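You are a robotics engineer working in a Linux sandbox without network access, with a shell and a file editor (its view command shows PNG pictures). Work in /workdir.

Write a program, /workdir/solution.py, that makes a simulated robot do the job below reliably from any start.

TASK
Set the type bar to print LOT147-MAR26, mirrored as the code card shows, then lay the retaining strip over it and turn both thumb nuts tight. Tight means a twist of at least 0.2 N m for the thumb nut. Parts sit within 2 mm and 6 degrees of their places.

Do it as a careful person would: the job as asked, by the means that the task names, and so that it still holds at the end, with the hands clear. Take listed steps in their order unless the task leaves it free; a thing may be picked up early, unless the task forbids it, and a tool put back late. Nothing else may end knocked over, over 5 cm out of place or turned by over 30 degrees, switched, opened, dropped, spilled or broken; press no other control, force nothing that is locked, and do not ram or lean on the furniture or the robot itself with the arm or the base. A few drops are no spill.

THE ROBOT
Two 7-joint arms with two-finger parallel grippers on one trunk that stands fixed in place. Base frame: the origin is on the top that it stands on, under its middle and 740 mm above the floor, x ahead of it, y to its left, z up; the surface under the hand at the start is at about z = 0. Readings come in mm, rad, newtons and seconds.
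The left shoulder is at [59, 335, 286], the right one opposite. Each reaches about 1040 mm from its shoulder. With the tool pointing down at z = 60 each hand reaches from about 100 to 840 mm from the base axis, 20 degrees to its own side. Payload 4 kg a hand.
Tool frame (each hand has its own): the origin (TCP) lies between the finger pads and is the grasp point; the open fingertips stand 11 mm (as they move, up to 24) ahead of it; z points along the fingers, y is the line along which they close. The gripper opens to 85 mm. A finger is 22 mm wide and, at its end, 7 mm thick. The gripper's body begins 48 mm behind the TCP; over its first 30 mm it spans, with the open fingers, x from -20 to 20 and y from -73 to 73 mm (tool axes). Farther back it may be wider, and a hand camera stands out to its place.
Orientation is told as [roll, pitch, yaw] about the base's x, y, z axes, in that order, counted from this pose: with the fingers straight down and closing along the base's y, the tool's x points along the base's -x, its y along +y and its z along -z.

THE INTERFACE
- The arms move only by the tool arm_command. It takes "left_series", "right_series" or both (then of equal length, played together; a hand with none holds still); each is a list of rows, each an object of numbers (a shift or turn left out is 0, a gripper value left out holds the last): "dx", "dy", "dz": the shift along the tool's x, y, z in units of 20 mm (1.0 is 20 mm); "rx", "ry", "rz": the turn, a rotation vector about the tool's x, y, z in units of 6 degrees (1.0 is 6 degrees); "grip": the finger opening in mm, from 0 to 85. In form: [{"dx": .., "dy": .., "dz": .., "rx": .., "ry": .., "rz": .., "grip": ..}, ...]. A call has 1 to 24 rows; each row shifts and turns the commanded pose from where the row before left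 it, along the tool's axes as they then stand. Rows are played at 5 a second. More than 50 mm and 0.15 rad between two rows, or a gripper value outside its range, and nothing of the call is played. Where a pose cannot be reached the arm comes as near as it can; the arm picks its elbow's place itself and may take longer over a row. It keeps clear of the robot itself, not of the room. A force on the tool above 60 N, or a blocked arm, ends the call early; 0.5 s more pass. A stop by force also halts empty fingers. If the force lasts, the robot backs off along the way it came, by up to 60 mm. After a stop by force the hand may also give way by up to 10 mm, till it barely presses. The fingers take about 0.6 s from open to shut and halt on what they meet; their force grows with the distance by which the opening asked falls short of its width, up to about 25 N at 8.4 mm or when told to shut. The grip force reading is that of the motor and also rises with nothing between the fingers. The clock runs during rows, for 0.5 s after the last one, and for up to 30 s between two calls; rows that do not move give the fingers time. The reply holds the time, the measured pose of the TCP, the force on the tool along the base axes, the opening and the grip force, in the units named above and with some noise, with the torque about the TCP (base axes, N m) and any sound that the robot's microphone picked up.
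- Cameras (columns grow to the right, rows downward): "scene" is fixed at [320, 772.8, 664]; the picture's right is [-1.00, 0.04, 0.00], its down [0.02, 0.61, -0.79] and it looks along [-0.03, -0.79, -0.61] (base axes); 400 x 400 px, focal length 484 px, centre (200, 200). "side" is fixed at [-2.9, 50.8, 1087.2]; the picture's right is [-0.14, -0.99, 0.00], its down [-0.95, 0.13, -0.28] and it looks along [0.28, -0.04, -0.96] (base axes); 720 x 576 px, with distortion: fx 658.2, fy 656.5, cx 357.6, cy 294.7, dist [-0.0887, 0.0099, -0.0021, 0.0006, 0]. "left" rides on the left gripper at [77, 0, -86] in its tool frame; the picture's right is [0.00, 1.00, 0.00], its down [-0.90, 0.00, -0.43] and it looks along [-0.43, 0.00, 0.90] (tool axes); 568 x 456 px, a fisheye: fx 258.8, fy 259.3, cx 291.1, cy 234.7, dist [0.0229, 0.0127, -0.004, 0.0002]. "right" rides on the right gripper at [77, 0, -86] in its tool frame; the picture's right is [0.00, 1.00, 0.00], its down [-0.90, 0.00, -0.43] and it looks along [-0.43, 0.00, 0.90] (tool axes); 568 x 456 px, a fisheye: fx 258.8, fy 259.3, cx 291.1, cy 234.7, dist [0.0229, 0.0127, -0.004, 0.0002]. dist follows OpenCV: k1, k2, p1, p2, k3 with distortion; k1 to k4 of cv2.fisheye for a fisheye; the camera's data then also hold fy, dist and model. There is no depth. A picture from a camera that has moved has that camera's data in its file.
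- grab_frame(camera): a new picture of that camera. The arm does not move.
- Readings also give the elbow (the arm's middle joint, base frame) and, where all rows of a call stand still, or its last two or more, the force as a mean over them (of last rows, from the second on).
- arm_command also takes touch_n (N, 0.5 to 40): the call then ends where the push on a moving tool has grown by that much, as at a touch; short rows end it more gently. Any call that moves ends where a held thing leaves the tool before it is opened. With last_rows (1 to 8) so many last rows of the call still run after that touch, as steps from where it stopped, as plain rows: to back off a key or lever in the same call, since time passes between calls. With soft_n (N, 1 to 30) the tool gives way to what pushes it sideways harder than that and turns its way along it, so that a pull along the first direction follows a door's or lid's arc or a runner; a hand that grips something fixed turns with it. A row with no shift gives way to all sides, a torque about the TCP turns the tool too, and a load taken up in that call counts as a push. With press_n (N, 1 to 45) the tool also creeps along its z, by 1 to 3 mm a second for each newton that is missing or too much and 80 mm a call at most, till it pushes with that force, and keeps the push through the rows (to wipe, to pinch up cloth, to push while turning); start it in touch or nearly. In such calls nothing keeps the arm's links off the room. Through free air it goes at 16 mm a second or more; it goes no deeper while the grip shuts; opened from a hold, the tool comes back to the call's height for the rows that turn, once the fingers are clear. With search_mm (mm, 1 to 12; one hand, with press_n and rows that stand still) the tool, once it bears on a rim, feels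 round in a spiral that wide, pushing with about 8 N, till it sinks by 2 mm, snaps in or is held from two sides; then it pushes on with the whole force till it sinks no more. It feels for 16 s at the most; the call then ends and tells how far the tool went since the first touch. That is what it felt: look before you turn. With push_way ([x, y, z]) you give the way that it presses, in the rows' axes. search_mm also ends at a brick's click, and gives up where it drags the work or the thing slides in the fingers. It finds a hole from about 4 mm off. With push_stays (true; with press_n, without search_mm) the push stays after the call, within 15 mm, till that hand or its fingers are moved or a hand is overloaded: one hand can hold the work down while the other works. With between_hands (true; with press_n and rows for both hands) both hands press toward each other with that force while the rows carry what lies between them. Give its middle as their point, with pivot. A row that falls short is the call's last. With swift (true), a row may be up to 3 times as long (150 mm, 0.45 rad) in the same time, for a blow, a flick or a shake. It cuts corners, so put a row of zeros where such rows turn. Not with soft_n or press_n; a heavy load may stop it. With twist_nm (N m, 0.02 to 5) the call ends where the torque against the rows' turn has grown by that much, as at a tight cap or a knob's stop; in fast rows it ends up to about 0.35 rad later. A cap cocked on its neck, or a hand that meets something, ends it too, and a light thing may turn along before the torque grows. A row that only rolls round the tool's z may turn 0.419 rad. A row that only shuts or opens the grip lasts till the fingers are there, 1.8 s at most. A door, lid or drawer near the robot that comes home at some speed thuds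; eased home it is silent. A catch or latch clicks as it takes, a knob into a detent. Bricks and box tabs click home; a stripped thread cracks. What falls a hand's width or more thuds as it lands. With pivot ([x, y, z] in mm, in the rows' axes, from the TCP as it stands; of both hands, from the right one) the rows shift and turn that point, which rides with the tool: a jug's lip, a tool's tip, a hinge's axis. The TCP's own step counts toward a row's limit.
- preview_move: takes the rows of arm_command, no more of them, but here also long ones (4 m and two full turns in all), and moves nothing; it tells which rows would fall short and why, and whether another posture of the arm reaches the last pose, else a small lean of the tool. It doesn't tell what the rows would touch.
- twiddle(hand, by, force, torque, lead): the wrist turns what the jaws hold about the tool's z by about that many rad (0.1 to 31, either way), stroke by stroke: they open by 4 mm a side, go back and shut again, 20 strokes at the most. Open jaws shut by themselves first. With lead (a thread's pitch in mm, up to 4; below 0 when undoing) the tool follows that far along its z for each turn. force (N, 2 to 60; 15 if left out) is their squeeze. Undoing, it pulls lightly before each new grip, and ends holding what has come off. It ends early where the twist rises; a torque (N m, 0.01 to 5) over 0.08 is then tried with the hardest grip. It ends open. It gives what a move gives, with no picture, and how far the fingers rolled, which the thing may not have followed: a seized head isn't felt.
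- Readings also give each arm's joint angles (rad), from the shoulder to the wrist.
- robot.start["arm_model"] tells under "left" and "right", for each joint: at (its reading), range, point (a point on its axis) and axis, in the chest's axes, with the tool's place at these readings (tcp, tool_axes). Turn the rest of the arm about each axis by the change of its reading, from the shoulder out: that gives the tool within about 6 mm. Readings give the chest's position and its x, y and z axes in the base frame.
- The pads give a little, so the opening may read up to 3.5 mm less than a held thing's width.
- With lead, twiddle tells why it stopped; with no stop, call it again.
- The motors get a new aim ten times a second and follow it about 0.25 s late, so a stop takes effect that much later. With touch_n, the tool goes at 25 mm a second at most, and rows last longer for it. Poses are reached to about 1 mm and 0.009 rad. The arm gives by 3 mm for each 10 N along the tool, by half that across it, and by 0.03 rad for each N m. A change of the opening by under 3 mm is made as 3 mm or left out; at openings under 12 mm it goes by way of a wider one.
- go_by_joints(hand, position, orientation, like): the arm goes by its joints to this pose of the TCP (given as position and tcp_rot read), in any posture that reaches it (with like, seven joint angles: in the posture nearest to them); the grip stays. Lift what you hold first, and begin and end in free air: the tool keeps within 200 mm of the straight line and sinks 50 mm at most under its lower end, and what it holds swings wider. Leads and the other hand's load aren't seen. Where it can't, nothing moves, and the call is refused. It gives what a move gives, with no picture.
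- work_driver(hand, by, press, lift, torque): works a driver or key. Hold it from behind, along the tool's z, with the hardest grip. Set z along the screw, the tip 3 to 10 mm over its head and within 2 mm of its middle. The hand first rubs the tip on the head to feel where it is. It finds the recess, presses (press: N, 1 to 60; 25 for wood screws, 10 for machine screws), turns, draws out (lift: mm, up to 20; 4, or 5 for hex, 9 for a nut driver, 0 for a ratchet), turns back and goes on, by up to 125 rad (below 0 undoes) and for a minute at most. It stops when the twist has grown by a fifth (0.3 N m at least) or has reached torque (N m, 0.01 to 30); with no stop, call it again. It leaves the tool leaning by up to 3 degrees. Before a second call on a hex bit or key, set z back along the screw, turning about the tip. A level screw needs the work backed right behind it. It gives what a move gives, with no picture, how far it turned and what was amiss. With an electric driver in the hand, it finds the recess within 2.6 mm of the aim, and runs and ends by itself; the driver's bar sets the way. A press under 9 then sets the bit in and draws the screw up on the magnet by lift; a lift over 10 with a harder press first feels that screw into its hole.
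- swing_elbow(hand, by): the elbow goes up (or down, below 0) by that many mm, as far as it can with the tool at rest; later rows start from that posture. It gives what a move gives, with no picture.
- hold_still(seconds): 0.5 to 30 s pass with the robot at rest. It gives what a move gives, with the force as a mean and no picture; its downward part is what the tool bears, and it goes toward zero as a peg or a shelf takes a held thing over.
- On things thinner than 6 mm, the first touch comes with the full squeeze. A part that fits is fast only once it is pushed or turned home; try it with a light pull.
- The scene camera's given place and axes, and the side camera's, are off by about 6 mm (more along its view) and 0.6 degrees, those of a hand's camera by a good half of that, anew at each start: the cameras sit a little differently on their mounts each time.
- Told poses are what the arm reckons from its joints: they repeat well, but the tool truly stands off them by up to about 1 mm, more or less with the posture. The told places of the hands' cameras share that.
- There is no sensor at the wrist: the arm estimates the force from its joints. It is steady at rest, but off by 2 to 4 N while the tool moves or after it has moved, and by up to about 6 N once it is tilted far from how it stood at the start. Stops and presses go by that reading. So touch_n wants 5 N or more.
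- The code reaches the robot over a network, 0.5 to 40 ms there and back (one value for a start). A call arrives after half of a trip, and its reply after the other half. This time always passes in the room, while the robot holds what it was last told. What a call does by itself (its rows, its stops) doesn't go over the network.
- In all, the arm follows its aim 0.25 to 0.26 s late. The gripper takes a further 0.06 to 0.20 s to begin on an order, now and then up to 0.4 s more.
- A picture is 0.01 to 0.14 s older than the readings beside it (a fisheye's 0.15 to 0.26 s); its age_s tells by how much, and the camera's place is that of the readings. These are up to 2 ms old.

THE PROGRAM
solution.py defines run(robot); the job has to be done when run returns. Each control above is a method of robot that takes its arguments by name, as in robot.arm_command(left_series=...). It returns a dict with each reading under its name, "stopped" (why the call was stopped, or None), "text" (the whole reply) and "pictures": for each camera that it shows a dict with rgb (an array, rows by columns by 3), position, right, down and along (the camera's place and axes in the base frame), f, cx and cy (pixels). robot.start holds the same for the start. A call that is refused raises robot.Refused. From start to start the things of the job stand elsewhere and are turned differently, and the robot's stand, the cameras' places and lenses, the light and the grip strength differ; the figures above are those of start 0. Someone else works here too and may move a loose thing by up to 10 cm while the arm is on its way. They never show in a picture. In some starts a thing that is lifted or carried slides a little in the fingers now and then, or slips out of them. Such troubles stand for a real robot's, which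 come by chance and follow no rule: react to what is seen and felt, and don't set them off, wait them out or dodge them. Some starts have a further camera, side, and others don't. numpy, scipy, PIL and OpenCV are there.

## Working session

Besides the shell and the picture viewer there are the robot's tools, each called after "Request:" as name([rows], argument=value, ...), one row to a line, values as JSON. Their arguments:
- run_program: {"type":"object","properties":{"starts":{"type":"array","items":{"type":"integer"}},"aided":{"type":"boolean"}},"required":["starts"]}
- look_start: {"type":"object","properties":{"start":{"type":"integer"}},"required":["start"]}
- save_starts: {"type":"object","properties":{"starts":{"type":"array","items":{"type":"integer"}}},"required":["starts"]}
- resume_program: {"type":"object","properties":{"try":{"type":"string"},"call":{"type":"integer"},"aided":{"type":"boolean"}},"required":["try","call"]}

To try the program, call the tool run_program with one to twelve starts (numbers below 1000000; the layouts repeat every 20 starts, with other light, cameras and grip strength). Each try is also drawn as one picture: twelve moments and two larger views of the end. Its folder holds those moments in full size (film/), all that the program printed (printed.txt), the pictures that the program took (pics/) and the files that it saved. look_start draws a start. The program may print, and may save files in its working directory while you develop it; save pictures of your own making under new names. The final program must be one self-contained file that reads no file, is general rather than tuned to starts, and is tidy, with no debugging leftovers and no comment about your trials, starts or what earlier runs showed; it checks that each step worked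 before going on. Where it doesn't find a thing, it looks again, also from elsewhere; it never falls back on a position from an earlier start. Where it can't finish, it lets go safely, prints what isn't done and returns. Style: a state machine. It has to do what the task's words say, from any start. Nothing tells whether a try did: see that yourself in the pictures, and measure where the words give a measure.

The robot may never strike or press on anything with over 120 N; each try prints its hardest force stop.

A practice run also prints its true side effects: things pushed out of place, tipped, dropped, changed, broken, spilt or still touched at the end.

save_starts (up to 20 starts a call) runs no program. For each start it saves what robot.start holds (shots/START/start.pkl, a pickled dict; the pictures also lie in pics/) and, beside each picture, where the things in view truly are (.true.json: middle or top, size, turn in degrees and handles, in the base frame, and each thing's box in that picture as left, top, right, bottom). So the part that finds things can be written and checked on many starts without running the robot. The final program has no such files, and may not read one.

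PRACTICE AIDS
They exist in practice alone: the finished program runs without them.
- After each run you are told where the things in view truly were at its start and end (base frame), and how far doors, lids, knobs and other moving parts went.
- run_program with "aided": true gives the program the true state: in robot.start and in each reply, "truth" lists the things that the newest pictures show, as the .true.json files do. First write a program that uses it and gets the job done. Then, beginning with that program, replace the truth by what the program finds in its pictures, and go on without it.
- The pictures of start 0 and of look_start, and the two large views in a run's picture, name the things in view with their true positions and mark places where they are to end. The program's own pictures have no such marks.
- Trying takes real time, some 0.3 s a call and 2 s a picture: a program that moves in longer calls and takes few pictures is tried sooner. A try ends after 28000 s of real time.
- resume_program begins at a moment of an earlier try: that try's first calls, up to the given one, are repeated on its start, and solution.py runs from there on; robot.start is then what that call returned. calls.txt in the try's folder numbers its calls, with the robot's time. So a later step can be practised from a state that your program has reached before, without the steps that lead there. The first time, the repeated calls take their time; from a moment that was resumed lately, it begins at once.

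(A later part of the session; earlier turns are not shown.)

```bash
cd /workdir; cat src/g_job.py
```

```text
# ---------------------------------------------------------------- the job

MOST_TROUBLES = 24
TIGHT_TORQUE, TIGHT_PROOFS = 0.2, 6


class Job:
    """The state machine. Each state is a method that gives the next state, or None at the end."""

    def __init__(self, robot):
        self.robot = robot
        self.failures = (Trouble, robot.Refused, ValueError, cv2.error)
        self.arms = [Arm(name, robot) for name in ("left", "right")]
        self.scene = Scene(self.arms)
        self.planner = Planner(self.scene)
        self.arm, self.part, self.plan, self.held = self.arms[0], None, None, None
        self.troubles, self.doubts = 0, []

    def run(self):
        state = self.begin
        while state is not None:
            try:
                state = self.give_up() if self.troubles > MOST_TROUBLES else state()
            except self.failures as trouble:
                self.count_trouble(trouble)
                state = self.recover

    def count_trouble(self, what):
        print(what)
        self.troubles += 1
        if self.part is not None:
            self.part.troubles += 1

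    # -------- moves

    def travel(self, goal, opening=None):
        arm, load = self.arm, None
        if self.held is not None:
            load = (self.part.corners(self.held.place) - self.held.pose.p) @ self.held.pose.axes
        arm.move(self.planner.route(arm, goal, self.held.width if self.held else opening or arm.opening, load), opening)

    def park(self):
        self.arm.straighten()
        if np.linalg.norm(self.arm.pose.p - self.arm.parking.p) > 20:
            self.travel(self.arm.parking)
        self.arm.straighten()
        self.arm.clear_elbow()

    def use(self, arm):
        if arm is not self.arm:
            self.park()
            self.arm = arm

    def view_from(self, pose, opening=None):
        self.travel(pose, opening)
        return self.arm.view()

    def view_of(self, point, height):
        """A view from above a point, by the arm on that side if it can."""
        for arm in sorted(self.arms, key=lambda arm: -arm.side * point[1] - 100 * (arm is self.arm)):
            for pose in self.planner.overlooks(arm, point, height, (90 * arm.side, 180, -90 * arm.side, 0)):
                self.use(arm)
                with suppress(NoWay):
                    return self.view_from(pose, 60.0)
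        return None

    def views_round(self, point):
        views = [self.view_of(point + aside, 110.0) for aside in ([25.0, -55.0, 0.0], [-60.0, 0.0, 0.0], [25.0, 55.0, 0.0])]
        if not any(views):
            raise Trouble("no hand can look there")
        return [view for view in views if view is not None]

    def take(self, grasp):
        """Comes down round the part and closes on it."""
        self.use(grasp.arm)
        part, arm = self.part, self.arm
        clear = max(12.0, part.high - part.tip_height + 6)
        self.scene.failed_grasps.append(grasp.pose)
        self.travel(grasp.pose.raised(clear), grasp.width + part.finger_room)
        if arm.lower(clear):
            if arm.pose.p[2] - grasp.pose.p[2] > 4:
                raise Trouble(f"the fingers touched something beside the {part.name}")
            arm.go(arm.pose.raised(1.0))
        if not -3.5 < arm.grip(0.0) - grasp.width < 2.0:
            raise Trouble(f"the fingers did not close on the {part.name}")
        self.scene.failed_grasps.pop()
        self.held = grasp

    def lift(self):
        rise = max(LOOSE_TOP + TRAVEL_GAP + 2 - self.held.place.p[2], 28.0)
        self.arm.move(line(self.arm.pose, self.arm.pose.raised(rise), 12.0))

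    def let_go(self):
        self.arm.grip(self.held.width + self.part.release_room)
        self.held = None
        self.arm.move(line(self.arm.pose, self.arm.pose.raised(30.0), 15.0))

    def look_in_hand(self, allowed, adopt):
        """Checks that the part sits in the fingers as reckoned, within that much, and may adopt what is seen.
        Every third try goes by the reckoning alone, in case that the light deceives."""
        view, expected = self.arm.view(), self.held.place_at(*self.arm.measured())
        seen = self.part.find_in_hand(view, expected) if self.part.troubles % 3 < 2 else None
        if seen is not None and apart(seen.p, expected.p) > allowed:
            raise Trouble(f"the {self.part.name} has shifted in the fingers")
        if seen is not None and adopt:
            self.held = replace(self.held, pose=self.arm.pose_reached(), place=seen)
        return view

    def sits_at(self, target):
        """Whether the part shows at that place, at a first or a second look."""
        pose, opening = self.plan.grasp.pose_for(target), self.plan.grasp.width + self.part.release_room
        looks = [pose.raised(45.0), replace(pose, p=pose.p + pose.axes @ [0.0, 30.0, -75.0])]
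        for look in looks:
            with suppress(Trouble):
                if self.part.sits_at(self.view_from(look, opening), target):
                    return True
        return False

    def stroke(self, start, turn_a_row):
        """Turns the nut clockwise, by little enough for the fingers to pass the end slug, and goes back open."""
        nut, end = self.part, replace(start, yaw=start.yaw - self.part.swing)
        self.arm.move([start, 0.0, *line(start, end, turn=turn_a_row), end, NUT_WIDE + nut.release_room,
                       *line(end, start, turn=23.5)], free=False)

    def nut_resists(self, start):
        """Whether a stroke meets the twist of a tight nut."""
        nut, arm = self.part, self.arm
        if abs(arm.grip(0.0) - NUT_WIDE) > 3.5:
            raise Trouble(f"the fingers did not close on the {nut.name}")
        resisted = arm.roll(-nut.swing, TIGHT_TORQUE)
        arm.move([NUT_WIDE + nut.release_room, *line(arm.pose, start), start, start])
        return resisted

    # -------- states: finding things

    def begin(self):
        for arm in self.arms:
            learn_colours(arm.view(self.robot.start["pictures"][arm.name]))
        self.use(self.arms[1])
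        self.park()
        return self.survey

    def survey(self):
        """Looks over the whole table, each hand over its half."""
        views, self.plan = [], None
        for arm in sorted(self.arms, key=lambda arm: arm is not self.arm):
            self.use(arm)
            shift = 40.0 * (self.troubles % 3 - 1) if self.troubles else 0.0
            for y in (150.0 + shift, 380.0 + shift):
                pose = arm.wound(Pose(np.array([340.0, y * arm.side, 290.0]), 90 * arm.side))
                views.append(self.view_from(arm.eased(pose), 85.0))
        self.scene.survey(views)
        return self.calibrate

    def calibrate(self):
        """Lets each hand look at the empty bar from several sides, to learn its camera's mount and the bar's place."""
        bar = self.scene.bar
        for arm in sorted((arm for arm in self.arms if arm.bar is None), key=lambda arm: arm is not self.arm):
            self.use(arm)
            sides = [(110, 90 * arm.side), (-20, 90 * arm.side), (-20, 180), (-90, -90 * arm.side)]
            poses = [arm.eased(arm.wound(Pose(bar.p + [0.0, y * arm.side, 115.0], yaw))) for y, yaw in sides]
            views = [self.view_from(pose, 60.0) for pose in poses]
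            mount, place, share = calibrate(views[2:] + views[:2], bar)
            if share < 0.7:
                raise Trouble(f"the {arm.name} camera's views of the bar do not agree")
            arm.eye.mount, arm.bar = mount, place
            self.scene.bar = place
        return self.choose_part

    def choose_part(self):
        self.part, self.plan = next((part for part in self.scene.steps if not part.done), None), None
        if self.part is None:
            return self.finish
        if self.arm.is_contorted:
            self.park()
        if self.part.place is not None:
            return self.find_part
        if isinstance(self.part, Slug) and self.scene.specks + self.scene.lumps:
            return self.search if self.scene.specks else self.examine_lump
        if isinstance(self.part, Strip) or self.scene.is_bar_searched:
            raise Trouble(f"the {self.part.name} is not in sight")
        return self.search_bar

    def search(self):
        """Reads the next group of specks. One that shows no sign is kept as a lump."""
        specks = self.scene.specks
        groups = [[other for other in specks if apart(other, speck) < 110] for speck in specks]
        centre = np.mean(max(groups, key=len), axis=0) * [1, 1, 0] + (TRAY_FLOOR + GLYPH_Z) * UP
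        view = self.view_of(centre, 125.0)
        self.scene.lumps.append(specks.pop(np.argmin([apart(speck, centre) for speck in specks])))
        if view is not None:
            self.scene.read_slugs(view, centre)
            self.scene.find_lumps(view, centre)
        return self.choose_part

    def search_bar(self):
        """Looks along the bar, onto which a slug or nut that is nowhere else may have dropped."""
        scene = self.scene
        scene.is_bar_searched = True
        views = [view for view in (self.view_of(scene.bar.point([x, 0.0, 0.0]), 130.0) for x in (-110.0, 0.0, 110.0)) if view]
        if isinstance(self.part, Slug):
            scene.lumps += reversed(scene.patches_on_bar(views, scene.lump_colour)[:3])
            return self.choose_part
        for patch in scene.patches_on_bar(views, brass_colour):
            self.part.place = Place(patch, scene.bar.yaw)
            return self.examine_nut
        return self.choose_part

    def examine_lump(self):
        """Looks from three sides at a lump, which may be a fallen slug."""
        lump = self.scene.lumps.pop()
        views = self.views_round(lump)
        for view in views:
            self.scene.read_slugs(view, lump * [1, 1, 0] + (TRAY_FLOOR + GLYPH_Z) * UP)
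        if self.part.place is not None:
            return self.find_part
        fallen = Fallen.find(views, self.scene.lump_colour, SLUG_POSTURES, lump, self.scene.floors)
        if fallen is None or (fallen.is_upright and fallen.place.p[2] <= TRAY_FLOOR):
            return self.choose_part
        self.count_trouble("a slug has fallen")
        self.scene.lumps = [other for other in self.scene.lumps if apart(other, fallen.place.p) > 25]
        self.part = fallen
        return self.pick_up

    def examine_nut(self):
        """Looks from three sides at a nut that has not shown its flat top, and so tells how it lies."""
        nut, point = self.part, self.part.place.p
        views = self.views_round(point)
        fallen = Fallen.find(views, brass_colour, (NUT_UPRIGHT, NUT_ON_EDGE), point, self.scene.floors)
        if fallen is None:
            raise Trouble(f"the {nut.name} is no longer where it was")
        if fallen.is_upright and fallen.place.p[2] <= TRAY_FLOOR:
            nut.place = nut.find_near(views[-1], fallen.place) or fallen.place
            if not nut.is_upside_down(views):
                return self.pick_up
            fallen = Fallen(NUT_UPSIDE_DOWN, nut.place)
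        self.count_trouble(f"the {nut.name} has fallen")
        self.part, nut.place = fallen, None
        return self.pick_up

    def find_part(self):
        """Looks at the part from above and then from where the hand comes down, which gives its height too."""
        part, expected = self.part, self.part.place
        grasp = self.planner.likely_grasp(part, self.arm)
        self.use(grasp.arm)
        first = self.view_from(self.planner.first_look(part, grasp), grasp.width + part.finger_room)
        if not part.sight(first, self.scene):
            if isinstance(part, Nut):
                return self.examine_nut
            raise Trouble(f"the {part.name} is no longer where it was")
        if apart(part.place.p, expected.p) > 30:
            self.count_trouble(f"the {part.name} has moved")
            return self.find_part
        grasp = self.planner.likely_grasp(part, self.arm)
        second = self.view_from(self.planner.second_look(part, self.arm, grasp, first))
        place = part.measure(first, second, self.scene.floors(part.place.p, 8.0, part))
        if place is None:
            self.count_trouble(f"the {part.name} has moved")
            return self.examine_nut if isinstance(part, Nut) and part.troubles % 2 == 0 else self.find_part
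        part.place = place
        is_odd = isinstance(part, Nut) and (place.p[2] > TRAY_FLOOR + 2.5 or part.is_upside_down([first, second]))
        return self.examine_nut if is_odd else self.pick_up

    # -------- states: moving things

    def pick_up(self):
        plan = self.planner.plan(self.part, self.arm)
        self.take(plan.grasp)
        self.plan = plan
        if plan.final:
            self.look_in_hand(6.0, adopt=isinstance(self.part, Slug))
        self.lift()
        return self.carry if plan.final else self.set_down

    def carry(self):
        """Brings the part over its place and looks how it sits in the fingers."""
        part, arm, target = self.part, self.arm, self.plan.target
        self.travel(self.held.pose_for(target).raised(HOVER - target.p[2]))
        view = self.look_in_hand(part.play, adopt=isinstance(part, Strip))
        if isinstance(part, Slug):
            shift = fit_bar(view, arm.bar, CODE.index(part.sign) + 2).p - arm.bar.p
            self.plan = replace(self.plan, target=Place(target.p + shift, target.yaw))
        return self.put_in

    def put_in(self):
        """Lowers the part into its place, feeling for the way in where it meets a rim."""
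        part, arm = self.part, self.arm
        seated = self.held.pose_for(self.plan.target)
        above = part.rim - part.seat + 4
        arm.go(seated.raised(above), step=10.0)
        touched = arm.lower(0.0, above + 3)
        if touched and arm.pose.p[2] - seated.p[2] > part.seat_doubt:
            arm.feel_in(8, 3)
        if abs(arm.pose.p[2] - seated.p[2]) > part.seat_doubt + 2:
            raise Trouble(f"the {part.name} did not go in")
        if isinstance(part, Nut):
            return self.run_down
        self.let_go()
        return self.check_seat

    def check_seat(self):
        """Looks whether the part sits in its place. A nut that does is taken again to be run down."""
        part, target = self.part, self.plan.target
        if not self.sits_at(target):
            self.count_trouble(f"the {part.name} is not in its place")
            return self.survey
        if isinstance(part, Nut):
            seated = self.plan.grasp.pose_for(target)
            self.travel(seated.raised(16.0))
            if self.arm.lower(16.0):
                raise Trouble(f"the fingers touched something beside the {part.name}")
            return self.run_down
        part.place, part.done = target, True
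        return self.choose_part

    def run_down(self):
        """Turns the nut down its free thread, with the hand following it."""
        nut, self.held = self.part, None
        free_thread, sink = nut.seat - BAR_TOP - STRIP_THICK, THREAD_PITCH * nut.swing / 360
        start = Pose(np.r_[self.arm.pose.p[:2], self.plan.grasp.pose_for(self.plan.target).p[2]], self.arm.pose.yaw)
        for count in range(1, math.ceil(free_thread / sink) + 3):
            self.stroke(start.raised(-min(count * sink, free_thread)), 23.5)
        return self.tighten

    def tighten(self):
        """Goes on with slow strokes till the nut has resisted with the full twist again and again."""
        nut, start, proofs = self.part, self.arm.pose, 0
        for _ in range(30):
            proofs += self.nut_resists(start)
            self.stroke(start, 4.5)
            self.stroke(start, 4.5)
            if proofs == TIGHT_PROOFS:
                break
        else:
            self.doubts.append(f"the {nut.name} is not proved tight")
        self.arm.move(line(start, start.raised(35.0), 15.0))
        nut.place, nut.done = self.plan.target, True
        return self.choose_part

    def set_down(self):
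        """Stands the part on a free spot, from which it is taken anew."""
        part, target = self.part, self.plan.target
        self.travel(self.held.pose_for(target).raised(16.0))
        self.arm.lower(10.0, 12.0)
        self.let_go()
        part.place, self.plan = target, None
        if isinstance(part, Fallen):
            return self.survey if part.is_upright else self.turn_over
        return self.find_part

    def turn_over(self):
        """Takes a fallen part with the hand tilted, to set it down in its next posture."""
        turning = self.planner.turning(self.part)
        if turning is None:
            return self.pick_up
        grasp, turned, plan = turning
        self.take(grasp)
        self.lift()
        self.part, self.held, self.plan = turned, plan.grasp, plan
        return self.set_down

    # -------- states: troubles and the end

    def holds_part(self):
        return self.held is not None and abs(self.arm.grip(0.0) - self.held.width) < 4

    def free_hand(self):
        arm, self.held = self.arm, None
        arm.grip(min(85.0, max(arm.opening, arm.value("gripper_width") + 8)))
        arm.back_out(100.0)

    def recover(self):
        """Sets down what the hand still holds; else frees the hand and looks where things are now."""
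        arm = self.arm
        if self.holds_part():
            arm.back_out(arm.pose.p[2] + HOVER - self.held.place_at(*arm.measured()).p[2])
            self.plan = self.planner.to_spot(self.part, [self.held], arm) or Plan(0.0, self.held, self.part.place, False)
            return self.set_down
        self.free_hand()
        return self.check_seat if self.plan is not None and self.plan.final else self.survey

    def give_up(self):
        """Lets go only of what has a support: a free spot, or else whatever lies below."""
        with suppress(*self.failures):
            if self.recover() == self.set_down:
                self.set_down()
        with suppress(*self.failures):
            if self.holds_part():
                self.arm.lower(self.arm.pose.p[2])
            self.free_hand()
        return self.finish()

    def finish(self):
        with suppress(*self.failures):
            self.park()
        missing = [f"the {part.name} is not in place" for part in self.scene.steps if not part.done] + self.doubts
        print("Not done: " + ", ".join(missing) if missing else "Done: the type is set and clamped.")
        return None


def run(robot):
    Job(robot).run()
```

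```bash
cd /workdir; cat src/a_head.py src/c_arm.py; cat dev/exg.py dev/hook.py
```

```text
"""Sets LOT147-MAR26 in the type bar, lays the retaining strip over it and tightens both thumb nuts.

Everything is found with the two hand cameras, whose mounts are calibrated on the empty bar.
Lengths are in mm and angles in degrees, in the base frame unless a name says otherwise.
"""
import itertools
import math
from contextlib import suppress
from dataclasses import dataclass, replace
from functools import lru_cache

import cv2
import numpy as np
from scipy import ndimage
from scipy.cluster.hierarchy import fclusterdata
from scipy.optimize import least_squares
from scipy.spatial.transform import Rotation

CODE = "LOT147-MAR26"

# The bar's x axis runs from its last pocket to its first one, at the robot's right; slugs and strip lie alike.
BAR_SIZE, BAR_TOP, PLATE_SIZE, PLATE_TOP = (283.6, 44.2), 34.0, (330.0, 66.0), 12.0
POCKET_SIZE, POCKET_PITCH, POCKET_FLOOR = (15.3, 25.2), 17.0, 22.0
STUD_X, STUD_TOP = 123.5, 50.0
SLUG_THICK, SLUG_HEAD, SLUG_FOOT, SLUG_LEDGE, SLUG_HIGH, GLYPH_Z = 14.0, 18.0, 24.0, 12.0, 34.0, 33.2
TRAY_SIZE, TRAY_RIM, TRAY_FLOOR, TRAY_TOP = (190.0, 125.0), 6.0, 4.0, 10.0
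STRIP_SIZE, STRIP_THICK, WINDOW_SIZE, REST_SIZE, REST_TOP = (282.0, 42.0), 8.0, (205.8, 19.5), (172.0, 60.0), 12.0
NUT_WIDE, NUT_HIGH, NUT_BORE, NUT_COLLAR, THREAD_PITCH = 26.0, 12.0, 6.0, (13.0, 3.0), 1.0
CARD_HIGH, CARD_LEAN = 265.0, 0.36

# The strokes of each sign as it prints, on a grid of 4 by 6 units of 2 mm.
FONT = {
    "L": [[(0, 6), (0, 0), (4, 0)]],
    "O": [[(1, 0), (0, 1), (0, 5), (1, 6), (3, 6), (4, 5), (4, 1), (3, 0), (1, 0)]],
    "T": [[(0, 6), (4, 6)], [(2, 6), (2, 0)]],
    "M": [[(0, 0), (0, 6), (2, 2.6), (4, 6), (4, 0)]],
    "A": [[(0, 0), (2, 6), (4, 0)], [(0.7, 2), (3.3, 2)]],
    "R": [[(0, 0), (0, 6), (3, 6), (4, 5), (4, 4), (3, 3), (0, 3)], [(2, 3), (4, 0)]],
    "F": [[(4, 6), (0, 6), (0, 0)], [(0, 3), (3, 3)]],
    "-": [[(0, 3), (4, 3)]],
    "1": [[(0.5, 4.5), (2, 6), (2, 0)], [(0.3, 0), (3.7, 0)]],
    "2": [[(0, 5), (1, 6), (3, 6), (4, 5), (4, 4), (0, 0), (4, 0)]],
    "3": [[(0, 6), (4, 6), (2, 3.5), (3, 3.5), (4, 2.5), (4, 1), (3, 0), (0, 0)]],
    "4": [[(3, 0), (3, 6), (0, 2), (4, 2)]],
    "5": [[(4, 6), (0, 6), (0, 3.5), (3, 3.5), (4, 2.5), (4, 1), (3, 0), (0, 0)]],
    "6": [[(3.5, 6), (1.5, 6), (0, 4), (0, 1), (1, 0), (3, 0), (4, 1), (4, 2.5), (3, 3.5), (0, 3.5)]],
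    "7": [[(0, 6), (4, 6), (1.5, 0)]],
}
SYMMETRIC = "O-"


# ---------------------------------------------------------------- geometry

UP = np.array([0.0, 0.0, 1.0])
TOOL_DOWN = np.diag([-1.0, 1.0, -1.0])
CAMERA_AT = np.array([77.0, 0.0, -86.0])


def about_y(angle):
    c, s = math.cos(math.radians(angle)), math.sin(math.radians(angle))
    return np.array([[c, 0, s], [0, 1, 0], [-s, 0, c]])


def about_z(angle):
    c, s = math.cos(math.radians(angle)), math.sin(math.radians(angle))
    return np.array([[c, -s, 0], [s, c, 0], [0, 0, 1]])


def wrapped(angle, period=360.0):
    return (angle + period / 2) % period - period / 2


def apart(a, b):
    """The level distance of two points."""
    return math.hypot(a[0] - b[0], a[1] - b[1])


@dataclass(frozen=True, eq=False)
class Place:
    """Where a thing stands: the middle of its underside and its turn about the vertical."""
    p: np.ndarray
    yaw: float = 0.0
    is_flat: bool = True

    def point(self, local):
        return self.p + np.asarray(local, float) @ about_z(self.yaw).T

    def local(self, point):
        return (np.asarray(point, float) - self.p) @ about_z(self.yaw)

    def shifted(self, x=0.0, y=0.0, z=0.0):
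        return Place(self.point([x, y, z]), self.yaw)


@dataclass(frozen=True, eq=False)
class Pose:
    """A pose of the tool: pointing down, turned by yaw, then tilted about its closing line (camera up)."""
    p: np.ndarray
    yaw: float
    tilt: float = 0.0

    @property
    def axes(self):
        return about_z(self.yaw) @ TOOL_DOWN @ about_y(self.tilt)

    def raised(self, by):
        return replace(self, p=self.p + by * UP)

    def at_least(self, height):
        return self.raised(max(0.0, height - self.p[2]))

    def toward(self, other, part):
        return Pose(self.p + part * (other.p - self.p), self.yaw + part * (other.yaw - self.yaw),
                    self.tilt + part * (other.tilt - self.tilt))


def line(start, end, step=45.0, turn=8.0):
    """Poses from start (left out) to end, in steps of at most that shift and turn."""
    count = max(1, math.ceil(np.linalg.norm(end.p - start.p) / step),
                math.ceil(math.hypot(end.yaw - start.yaw, end.tilt - start.tilt) / turn))
    return [start.toward(end, (i + 1) / count) for i in range(count)]


def grid(half_x, half_y, step):
    """Points of a level grid about the origin, x by y by 3."""
    nx, ny = round(half_x / step), round(half_y / step)
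    x, y = np.meshgrid(np.arange(-nx, nx + 1) * step, np.arange(-ny, ny + 1) * step, indexing="ij")
    return np.dstack([x, y, np.zeros_like(x)]).astype(float)


def outline(size, pieces=(1, 1), centre=0.0):
    """The edges of a level rectangle, anticlockwise and cut into pieces, as pairs of points."""
    corners = np.array([(-1, -1, 0), (1, -1, 0), (1, 1, 0), (-1, 1, 0)]) * [size[0] / 2, size[1] / 2, 0]
    corners += [centre, 0, 0]
    edges = []
    for i in range(4):
        marks = np.linspace(corners[i], corners[(i + 1) % 4], pieces[i % 2] + 1)
        edges += zip(marks[:-1], marks[1:])
    return np.array(edges)


def block(size, bottom, top):
    """The corners of an upright box."""
    return np.concatenate([outline(size)[:, 0] + height * UP for height in (bottom, top)])


def drum(wide, bottom, top):
    """Points round the two ends of an upright cylinder."""
    return np.array([about_z(turn) @ [wide / 2, 0.0, height] for turn in range(0, 360, 18) for height in (bottom, top)])


def along(edges, count=10):
    part = np.linspace(0.1, 0.9, count)[None, :, None]
    return edges[:, :1] * (1 - part) + edges[:, 1:] * part


def box_gap(points, place, size):
    """The level distance of points from a rectangle, below 0 inside it."""
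    over = np.abs(place.local(points)[..., :2]) - np.asarray(size) / 2
    return np.linalg.norm(np.maximum(over, 0), axis=-1) + np.minimum(over.max(axis=-1), 0)


def pocket_x(index):
    return ((len(CODE) - 1) / 2 - index) * POCKET_PITCH


def tip_ahead(opening):
    """How far the fingertips stand ahead of the TCP."""
    return float(np.interp(opening, [0, 18, 26, 42, 60, 85], [24.0, 24.4, 24.1, 22.6, 19.2, 11.0]))


@lru_cache(maxsize=None)
def hand_hull(opening):
    """Points on the outside of fingers, gripper, cameras and wrist, in the tool frame."""
    tip, half = tip_ahead(opening), opening / 2
    points = [(x, side * y, tip - back) for back, thick in ((0, 7.5), (9, 8), (18, 10), (28, 17), (40, 27))
              for x in (-11, -4, 4, 11) for side in (-1, 1) for y in (half, half + thick)]
    blocks = [((-20, 20), 70, (-48, -78)), ((70, 97), 15, (-76, -112)), ((82,), 48, (-130, -155)),
              ((-58,), 18, (-80, -102, -125))]
    points += [(x, y, z) for xs, wide, zs in blocks for x in xs for y in np.linspace(-wide, wide, 3 + wide // 12) for z in zs]
    points += [(46 * math.cos(a), 46 * math.sin(a), z) for a in np.arange(8) * math.pi / 4 for z in (-95, -125, -190, -290)]
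    return np.array(points, float)


# ---------------------------------------------------------------- arms

WRIST_BEHIND, NEAREST, FARTHEST, MOST_TWIST = 309.5, 253.0, 718.0, 178.0
UPPER_ARM, FOREARM, HIGHEST_ELBOW, WIDEST_ELBOW, MOST_BEND = 420.0, 315.0, (44.0, 418.0), 560.0, 108.0
SWING_HEIGHT, STILL = 280.0, {"dx": 0.0}


class Trouble(Exception):
    """A step that did not work."""


class NoWay(Trouble):
    """A move that was not begun, for want of a free way."""


class Arm:
    """One arm with its hand camera. It keeps the commanded pose, from which the robot's rows count."""

    def __init__(self, name, robot):
        self.name, self.robot, self.eye = name, robot, Eye()
        model = robot.start["arm_model"][name]
        self.shoulder = np.array(robot.start["chest position"]) + [*model["point"][0][:2], model["point"][1][2]]
        self.side = math.copysign(1.0, self.shoulder[1])
        self.swing_sense, self.twist_sense = (math.copysign(1.0, model["axis"][joint][2]) for joint in (0, 6))
        self.take_over(robot.start)
        self.opening = self.value("gripper_width")
        self.parking = self.wound(Pose(np.array([390.0, 520.0 * self.side, 330.0]), 180.0))
        self.at_ease = self.wound(Pose(np.array([400.0, 200.0 * self.side, 220.0]), 180.0))
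        self.bar, self.unreached = None, []

    def value(self, what):
        return self.reading[f"{self.name}_{what}"]

    def measured(self):
        axes = Rotation.from_euler("xyz", self.value("tcp_rot")).as_matrix() @ TOOL_DOWN
        return np.array(self.value("position"), float), axes

    def bearing(self, point):
        return math.degrees(math.atan2(point[1] - self.shoulder[1], point[0] - self.shoulder[0]))

    def wrist(self, pose):
        """The wrist's place, from the shoulder."""
        return pose.p - WRIST_BEHIND * pose.axes[:, 2] - self.shoulder

    def twist(self, pose):
        """About the last joint's angle: 0 with the camera facing away from the shoulder."""
        return pose.yaw - self.bearing(self.shoulder + self.wrist(pose)) - 180

    def wound(self, pose):
        """The same pose with the yaw that lies within the last joint's range."""
        twist = self.twist(pose)
        return replace(pose, yaw=pose.yaw + wrapped(twist) - twist)

    def stretch(self, pose):
        return np.linalg.norm(self.wrist(pose))

    def elbow(self, pose):
        """The elbow's highest place, from the shoulder."""
        wrist, stretch = self.wrist(pose), self.stretch(pose)
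        spread = np.clip((UPPER_ARM ** 2 + stretch ** 2 - FOREARM ** 2) / (2 * UPPER_ARM * stretch), -1, 1)
        rise = math.degrees(math.asin(wrist[2] / stretch) + math.acos(spread))
        return UPPER_ARM * (about_z(self.bearing(self.shoulder + wrist)) @ about_y(-rise))[:, 0]

    def bend(self, pose):
        """The angle between forearm and tool, with the elbow up."""
        return math.degrees(math.acos(np.clip((self.wrist(pose) - self.elbow(pose)) @ pose.axes[:, 2] / FOREARM, -1, 1)))

    def reaches(self, pose, slack=0.0):
        return (NEAREST - slack < self.stretch(pose) < FARTHEST + slack and abs(self.twist(pose)) < MOST_TWIST + 5 * slack
                and self.bend(pose) < MOST_BEND + slack)

    def has_failed_near(self, pose):
        return any(np.linalg.norm(pose.p - other.p) < 25 and abs(pose.yaw - other.yaw) < 25 for other in self.unreached)

    def eased(self, pose):
        """The pose, pushed away from the shoulder where the wrist is too near or the upper arm would stand upright."""
        wrist = self.wrist(pose)
        out, least = math.hypot(*wrist[:2]), math.sqrt(max(0.0, (NEAREST + 5) ** 2 - wrist[2] ** 2))
        if wrist[2] > HIGHEST_ELBOW[1] - FOREARM:
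            least = max(least, HIGHEST_ELBOW[0] + math.sqrt(FOREARM ** 2 - min(0.0, wrist[2] - HIGHEST_ELBOW[1]) ** 2))
        return replace(pose, p=pose.p + wrist * [1, 1, 0] * max(0.0, least / out - 1))

    def strain(self, pose):
        """0 in the middle of the arm's range, about 1 at each of its limits."""
        stretch = self.stretch(pose)
        return (max(0.0, 1 - min(stretch - NEAREST, FARTHEST - stretch) / 25) ** 2
                + max(0.0, (abs(self.twist(pose)) - 120) / 45) ** 2)

    def rows(self, poses):
        """The rows that lead through poses; a number among them sets the opening."""
        rows, p, axes = [], self.tcp, self.axes
        for pose in poses:
            if isinstance(pose, Pose):
                shift = (pose.p - p) @ axes / 20
                turn = Rotation.from_matrix(axes.T @ pose.axes).as_rotvec(degrees=True) / 6
                rows.append({key: round(float(v), 5) for key, v in zip(("dx", "dy", "dz", "rx", "ry", "rz"), [*shift, *turn])})
                p, axes = pose.p, pose.axes
            else:
                rows.append({"grip": float(pose)})
        return rows

    def take_over(self, reading):
        """Accepts a reply after which the commanded pose is the measured one."""
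        self.reading = reading
        self.tcp, self.axes = p, axes = self.measured()
        yaw = math.degrees(math.atan2(-axes[0, 1], axes[1, 1]))
        self.pose = self.wound(Pose(p, yaw, math.degrees(math.atan2(axes[2, 0], -axes[2, 2]))))
        last_joint = self.twist_sense * math.degrees(self.value("joint angles")[6])
        if not self.is_contorted and abs(self.twist(self.pose)) > 160 and abs(last_joint - self.twist(self.pose)) > 180:
            self.pose = replace(self.pose, yaw=self.pose.yaw + math.copysign(360.0, last_joint))

    def pose_reached(self):
        """The commanded pose, set right by the measured shift and turn."""
        p, axes = self.measured()
        turn = axes @ self.pose.axes.T
        return Pose(p, self.pose.yaw + math.degrees(math.atan2(turn[1, 0], turn[0, 0])), self.pose.tilt)

    def play(self, steps, opening=None, free=True, **guards):
        """Moves through poses and openings. Gives the reason where the robot stopped early, else None."""
        tilted = not guards and any(isinstance(step, Pose) and abs(step.tilt) > 20 for step in steps)
        count = 3 if tilted else 24
        for first in range(0, len(steps), count):
            part = steps[first:first + count]
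            rows = self.rows(part)
            if opening is not None and first == 0:
                rows[0]["grip"] = self.opening = float(opening)
            reading = self.robot.arm_command(**{f"{self.name}_series": rows}, **guards)
            self.opening = next((step for step in reversed(part) if not isinstance(step, Pose)), self.opening)
            if any("out of reach" in key for key in reading):
                self.take_over(reading)
                self.unreached.append(self.pose)
                raise Trouble(f"the {self.name} hand could not reach its aim")
            if reading["stopped"]:
                self.take_over(reading)
                return reading["stopped"]
            self.reading = reading
            self.pose = next((step for step in reversed(part) if isinstance(step, Pose)), self.pose)
            self.tcp, self.axes = self.pose.p, self.pose.axes
            if free and not guards:
                self.keep_elbow_up()
        if free:
            p, axes = self.measured()
            self.tcp = self.tcp + 0.3 * (p - self.tcp)
            self.axes = self.axes @ Rotation.from_rotvec(0.3 * Rotation.from_matrix(self.axes.T @ axes).as_rotvec()).as_matrix()
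        return None

    def keep_elbow_up(self):
        """Left to itself the elbow may sink and swing out wide."""
        off = self.value("elbow") - self.shoulder - self.elbow(self.pose)
        if off[2] < -40 and self.side * self.value("elbow")[1] > WIDEST_ELBOW:
            self.reading = self.robot.swing_elbow(hand=self.name, by=-float(off[2]))

    def clear_elbow(self):
        """An elbow that has swung inward would be in the other arm's way."""
        for _ in range(2):
            if apart(self.value("elbow"), self.shoulder + self.elbow(self.pose)) > 60:
                self.reading = self.robot.swing_elbow(hand=self.name, by=100.0)

    def move(self, steps, opening=None, free=True):
        stopped = self.play(steps, opening, free)
        if stopped:
            raise Trouble(f"the {self.name} hand was stopped: {stopped}")

    def go(self, pose, opening=None, step=45.0):
        """Straight to a pose, to rest there."""
        self.move(line(self.pose, pose, step) + [pose] * 2, opening)

    def back_out(self, height):
        """Goes up to that height. Where the arm has just fallen short, it also draws back from its limit."""
        is_stuck = self.has_failed_near(self.pose) and self.pose.p[2] > 70
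        if is_stuck and self.is_contorted:
            with suppress(Trouble):
                self.go(self.pose.at_least(SWING_HEIGHT), step=15.0)
            self.straighten(SWING_HEIGHT / 2)
        above = self.pose.at_least(height)
        self.go(above.toward(self.at_ease, 0.2) if is_stuck else above, step=15.0)

    def lower(self, quick, slow=0.0, force=6.0):
        """Goes down by quick, then more gently by slow, till it touches. Tells whether it did."""
        start, turn = self.pose, self.pose.raised(-quick)
        steps = (line(start, turn, 5.0) if quick > 0 else []) + (line(turn, turn.raised(-slow), 2.0) if slow > 0 else [])
        stopped = self.play(steps, touch_n=force)
        if stopped and "force on the tool changed" not in stopped:
            raise Trouble(f"the {self.name} hand was stopped: {stopped}")
        if stopped:
            self.pose = start.raised(self.tcp[2] - start.p[2])
            self.tcp, self.axes = self.pose.p, self.pose.axes
        return bool(stopped)

    def roll(self, by, torque):
        """Turns about the vertical by that angle, or till the twist has grown by that much. Tells whether it has."""
        return bool(self.play(line(self.pose, replace(self.pose, yaw=self.pose.yaw + by)), free=False, twist_nm=torque))

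    def feel_in(self, force, width):
        """Presses straight down and feels round for the hole under what the hand holds."""
        way = [float(v) for v in -UP @ self.axes]
        self.take_over(self.robot.arm_command(**{f"{self.name}_series": [STILL] * 2}, press_n=force,
                                              search_mm=width, push_way=way))

    @property
    def is_contorted(self):
        """Whether shoulder or wrist is turned half round, which leaves the arm little room to swing."""
        joints = self.value("joint angles")
        return joints[1] < -0.08 or abs(joints[4]) > 2.0 or joints[5] < 0.0

    def straighten(self, least_height=SWING_HEIGHT):
        """Brings a contorted arm into its usual posture, if the hand is high enough to swing about."""
        if not self.is_contorted or self.pose.p[2] < least_height:
            return
        pose = self.eased(self.wound(Pose(self.pose.p, self.pose.yaw).at_least(SWING_HEIGHT)))
        swing, twist = math.radians(self.bearing(pose.p)), math.radians(np.clip(self.twist(pose), -150, 150))
        like = [self.swing_sense * swing, 0.2, 0.0, 1.7, 0.0, 1.25, self.twist_sense * twist]
        with suppress(self.robot.Refused):
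            self.take_over(self.robot.go_by_joints(hand=self.name, position=pose.p.tolist(), like=like,
                                                   orientation=[0.0, 0.0, wrapped(swing + twist + math.pi, 2 * math.pi)]))

    def grip(self, opening):
        """Opens or shuts the fingers and gives the width at which they stand."""
        self.move([opening], free=False)
        return self.value("gripper_width")

    def view(self, picture=None):
        picture = picture or self.robot.grab_frame(camera=self.name)["pictures"][self.name]
        return View(picture, self.eye, *self.measured(), self.value("gripper_width"))


_begin, _carry = Job.begin, Job.carry
_rng = np.random.default_rng(int(abs(__import__("time").time() * 1000)) % 100000)
_dropped = {}
_DROPS = {"slug O": 1, "retaining strip": 2, "right thumb nut": 1, "left thumb nut": 1}
_COUNT = 3
MOST_TROUBLES = 16


def _b(self):
    s = self.scene.steps
    self.scene.steps = s[:_COUNT] + s[-3:]
    return _begin(self)


def _c(self):
    part, arm = self.part, self.arm
    if _dropped.get(part.name, 0) >= _DROPS.get(part.name, 0):
        return _carry(self)
    _dropped[part.name] = _dropped.get(part.name, 0) + 1
    at = arm.bar.local(self.plan.target.p)[0]
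    if isinstance(part, Slug):
        x, y, turn = _rng.uniform(-100, at + 5), _rng.uniform(-20, 20), 25
    elif isinstance(part, Nut):
        x, y, turn = np.sign(at) * _rng.uniform(50, 130), _rng.uniform(-16, 16), 25
    else:
        x, y, turn = _rng.uniform(-8, 8), _rng.uniform(-8, 35), 4
    spot = Place(arm.bar.point([x, y, HOVER]), self.plan.target.yaw + _rng.uniform(-turn, turn))
    self.travel(self.held.pose_for(spot))
    log("   DROP at", _f(spot))
    d = about_z(_rng.uniform(0, 360)) @ [_rng.uniform(0, 4), 0, 0]
    a = arm.pose
    arm.opening = self.held.width + 16
    arm.take_over(self.robot.arm_command(**{f"{arm.name}_series": [dict(r, grip=arm.opening) for r in arm.rows([replace(a, p=a.p + d * k) for k in (1, 2, 3)])]}))
    arm.view()
    log("   lies", _true(part))
    raise Trouble("dropped on purpose")


def _skip(self):
    nut = self.part
    self.held = None
    start = self.arm.pose
    for _ in range(3):
        self.stroke(start, 23.5)
    self.arm.move(line(start, start.raised(35.0), 15.0))
    nut.place, nut.done = self.plan.target, True
    return self.choose_part


Job.begin, Job.carry, Job.run_down = _b, _c, _skip


# ---- development hook
import pickle as _pickle, time as _time
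_count = [0]
_tag = [""]
_truth = [None]
_elbows = []


def _view(self, picture=None):
    truth = self.robot.start.get("truth")
    if picture is None:
        reply = self.robot.grab_frame(camera=self.name)
        picture, truth = reply["pictures"][self.name], reply.get("truth")
    _truth[0] = truth
    tcp, tool = self.measured()
    pic = dict(picture)
    pic["rgb"] = cv2.imencode(".png", np.asarray(picture["rgb"]))[1]
    _pickle.dump(dict(picture=pic, arm=self.name, tcp=tcp, tool=tool, opening=self.value("gripper_width"), truth=truth,
                      tag=_tag[0], mount=self.eye.mount.copy(), wood=self.eye.wood, paper=self.eye.paper,
                      time=self.reading["time"]), open(f"view_{_count[0]:03d}.pkl", "wb"))
    _count[0] += 1
    return View(picture, self.eye, tcp, tool, self.value("gripper_width"))


Arm.view = _view
_log = open("log.txt", "w")


def log(*a):
    print(*a, file=_log, flush=True)


def _f(x, n=1):
    if isinstance(x, Place):
        return f"{np.round(x.p, n).tolist()}@{x.yaw:.{n}f}"
    if isinstance(x, Pose):
        return f"{np.round(x.p, n).tolist()}@{x.yaw:.{n}f}" + (f"t{x.tilt:.0f}" if abs(x.tilt) > 1 else "")
    return str(x)


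_NAMES = dict(zip('LOT147-MAR2635F', 'letter l,letter o,letter t,figure one,figure four,figure seven,dash,letter m,letter a,letter r,figure two,figure six,figure three,figure five,letter f'.split(',')))


def _true(part):
    if isinstance(part, Fallen):
        return [(t["name"], t["centre"], t["yaw"], t.get("tilt")) for t in _truth[0] or [] if apart(t["centre"], part.place.p) < 30]
    key = _NAMES[part.sign] + " slug" if isinstance(part, Slug) else "retaining strip" if isinstance(part, Strip) else "nut"
    return [(t["centre"], t["yaw"], t.get("tilt")) for t in _truth[0] or [] if key in t["name"]]


class _Spy:
    def __init__(self, robot):
        self._r, self.start, self.Refused, self.n = robot, robot.start, robot.Refused, 0

    def __getattr__(self, name):
        def call(**kw):
            self.n += 1
            r = getattr(self._r, name)(**kw)
            if name == "grab_frame" and self.n < 6:
                log("grab keys", list(r))
            if name != "grab_frame":
                h = kw.get("hand") or ("left" if "left_series" in kw else "right")
                extra = {k: v for k, v in r.items() if not k.startswith(("left_", "right_", "chest", "text", "time", "stopped", "pictures", "truth")) and "joints allow" not in k and "head pan" not in k}
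                q = r[h + "_joint angles"]
                _elbows.append((h[0], *r[h + "_elbow"], *r[h + "_position"]))
                if name == "swing_elbow":
                    log("      swing", kw, r[h + "_elbow"], r[h + "_position"], r["text"][:0 if len(_elbows) > 400 else 200].replace("\n", "|"))
                if r["stopped"] or extra or name == "go_by_joints" or max(abs(q[0]), abs(q[2]), abs(q[6])) > 2.9 or r[h + "_elbow"][2] < 400:
                    log("      call", self.n, name, h[0], r[h + "_position"], "F", r[h + "_ft_force"], "w", r[h + "_gripper_width"], (r["stopped"] or "").replace("the force on the tool changed by as much as was asked; the commanded pose now lies on the row's line, as far along as the tool got", "TOUCH"), extra or "",
                        ("q", q, r[h + "_elbow"]) if max(abs(q[0]), abs(q[2]), abs(q[6])) > 2.9 or r[h + "_elbow"][2] < 500 else "")
            return r
        return call


def _wrap(name):
    inner = getattr(Job, name)

    def state(self):
        _tag[0] = name + ":" + (self.part.name if self.part else "")
        n0, v0, c0 = self.robot.n, _count[0], _time.process_time()
        before = self.held
        try:
            return inner(self)
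        except Exception as e:
            log("   !!", repr(e) if isinstance(e, Trouble) else __import__("traceback").format_exc()[-700:])
            raise
        finally:
            more = ""
            if name == "calibrate":
                more = [(a.name, np.round(a.eye.mount * [1, 1, 1, 57.3, 57.3, 57.3], 2).tolist(), _f(a.bar, 2)) for a in self.arms]
            if name == "survey":
                more = f"bar {_f(self.scene.bar)} strip {_f(self.scene.strip.place)} nuts {[_f(n.place) for n in self.scene.nuts]} specks {len(self.scene.specks)}"
            if name in ("search", "search_bar"):
                more = "".join(s for s, p in self.scene.slugs.items() if p.place is not None) + f" specks {len(self.scene.specks)} lumps {[np.round(l[:2]).tolist() for l in self.scene.lumps]}"
            if name in ("find_part", "check_seat"):
                more = f"{_f(self.part.place)} true {_true(self.part)}"
            if name in ("examine_lump", "examine_nut", "set_down", "turn_over") and isinstance(self.part, Fallen):
                more = f"{self.part.posture.leans} {_f(self.part.place)} {_f(self.arm.pose)} q {self.arm.value('joint angles')} true {_true(self.part)}"
            if name == "tighten":
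                more = "".join(_proofs); _proofs.clear()
                self.arm.view(); more += f" true {_true(self.part)}"
            if name == "pick_up" and self.plan:
                more = f"{_f(self.plan.grasp.pose)} final {self.plan.final} w {self.arm.value('gripper_width')}"
            log(f"{n0} v{v0} t{self.arm.reading['time']:.0f} c{_time.process_time() - c0:.0f}", self.arm.name[0], _tag[0], more)
    state.__name__ = name
    setattr(Job, name, state)


_proofs = []


def _spy(owner, name, tell):
    inner = getattr(owner, name) if not isinstance(owner, dict) else owner[name]

    def outer(*a, **k):
        r = inner(*a, **k)
        tell(r, *a)
        return r
    if isinstance(owner, dict):
        owner[name] = outer
    else:
        setattr(owner, name, outer)


for _c in (Slug, Strip, Nut):
    _spy(_c, "find_in_hand", lambda r, s, v, e: log(f"      in hand exp {_f(e)} moved {r and np.round((r.p - e.p) @ v.tool, 2).tolist()} {r and round(wrapped(r.yaw - e.yaw), 1)} true {_true(s)}"))
    _spy(_c, "sits_at", lambda r, s, v, e: log(f"      sits {r} target {_f(e)} seen {_f(s.find_near(v, e))}"))
_spy(Job, "nut_resists", lambda r, *a: _proofs.append("X" if r else "."))
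_spy(globals(), "unevenness", lambda r, *a: log(f"      unevenness {r:.3f}"))
_spy(globals(), "fit_silhouette", lambda r, *a: log(f"      silhouette {r[0]:.2f} {r[1]} {_f(r[2])}"))
_spy(globals(), "fit_strip", lambda r, *a: log(f"      strip {_f(r[0])} {np.round(r[1], 1)} {r[2]:.2f}"))
for _name in "recover survey calibrate search search_bar examine_lump examine_nut find_part pick_up carry put_in check_seat set_down turn_over run_down tighten give_up finish".split():
    _wrap(_name)


def run(robot):
    Job(_Spy(robot)).run()
    log("elbows right min y", min((e for e in _elbows if e[0] == "r"), key=lambda e: e[2]), "left max y", max((e for e in _elbows if e[0] == "l"), key=lambda e: e[2]))
```

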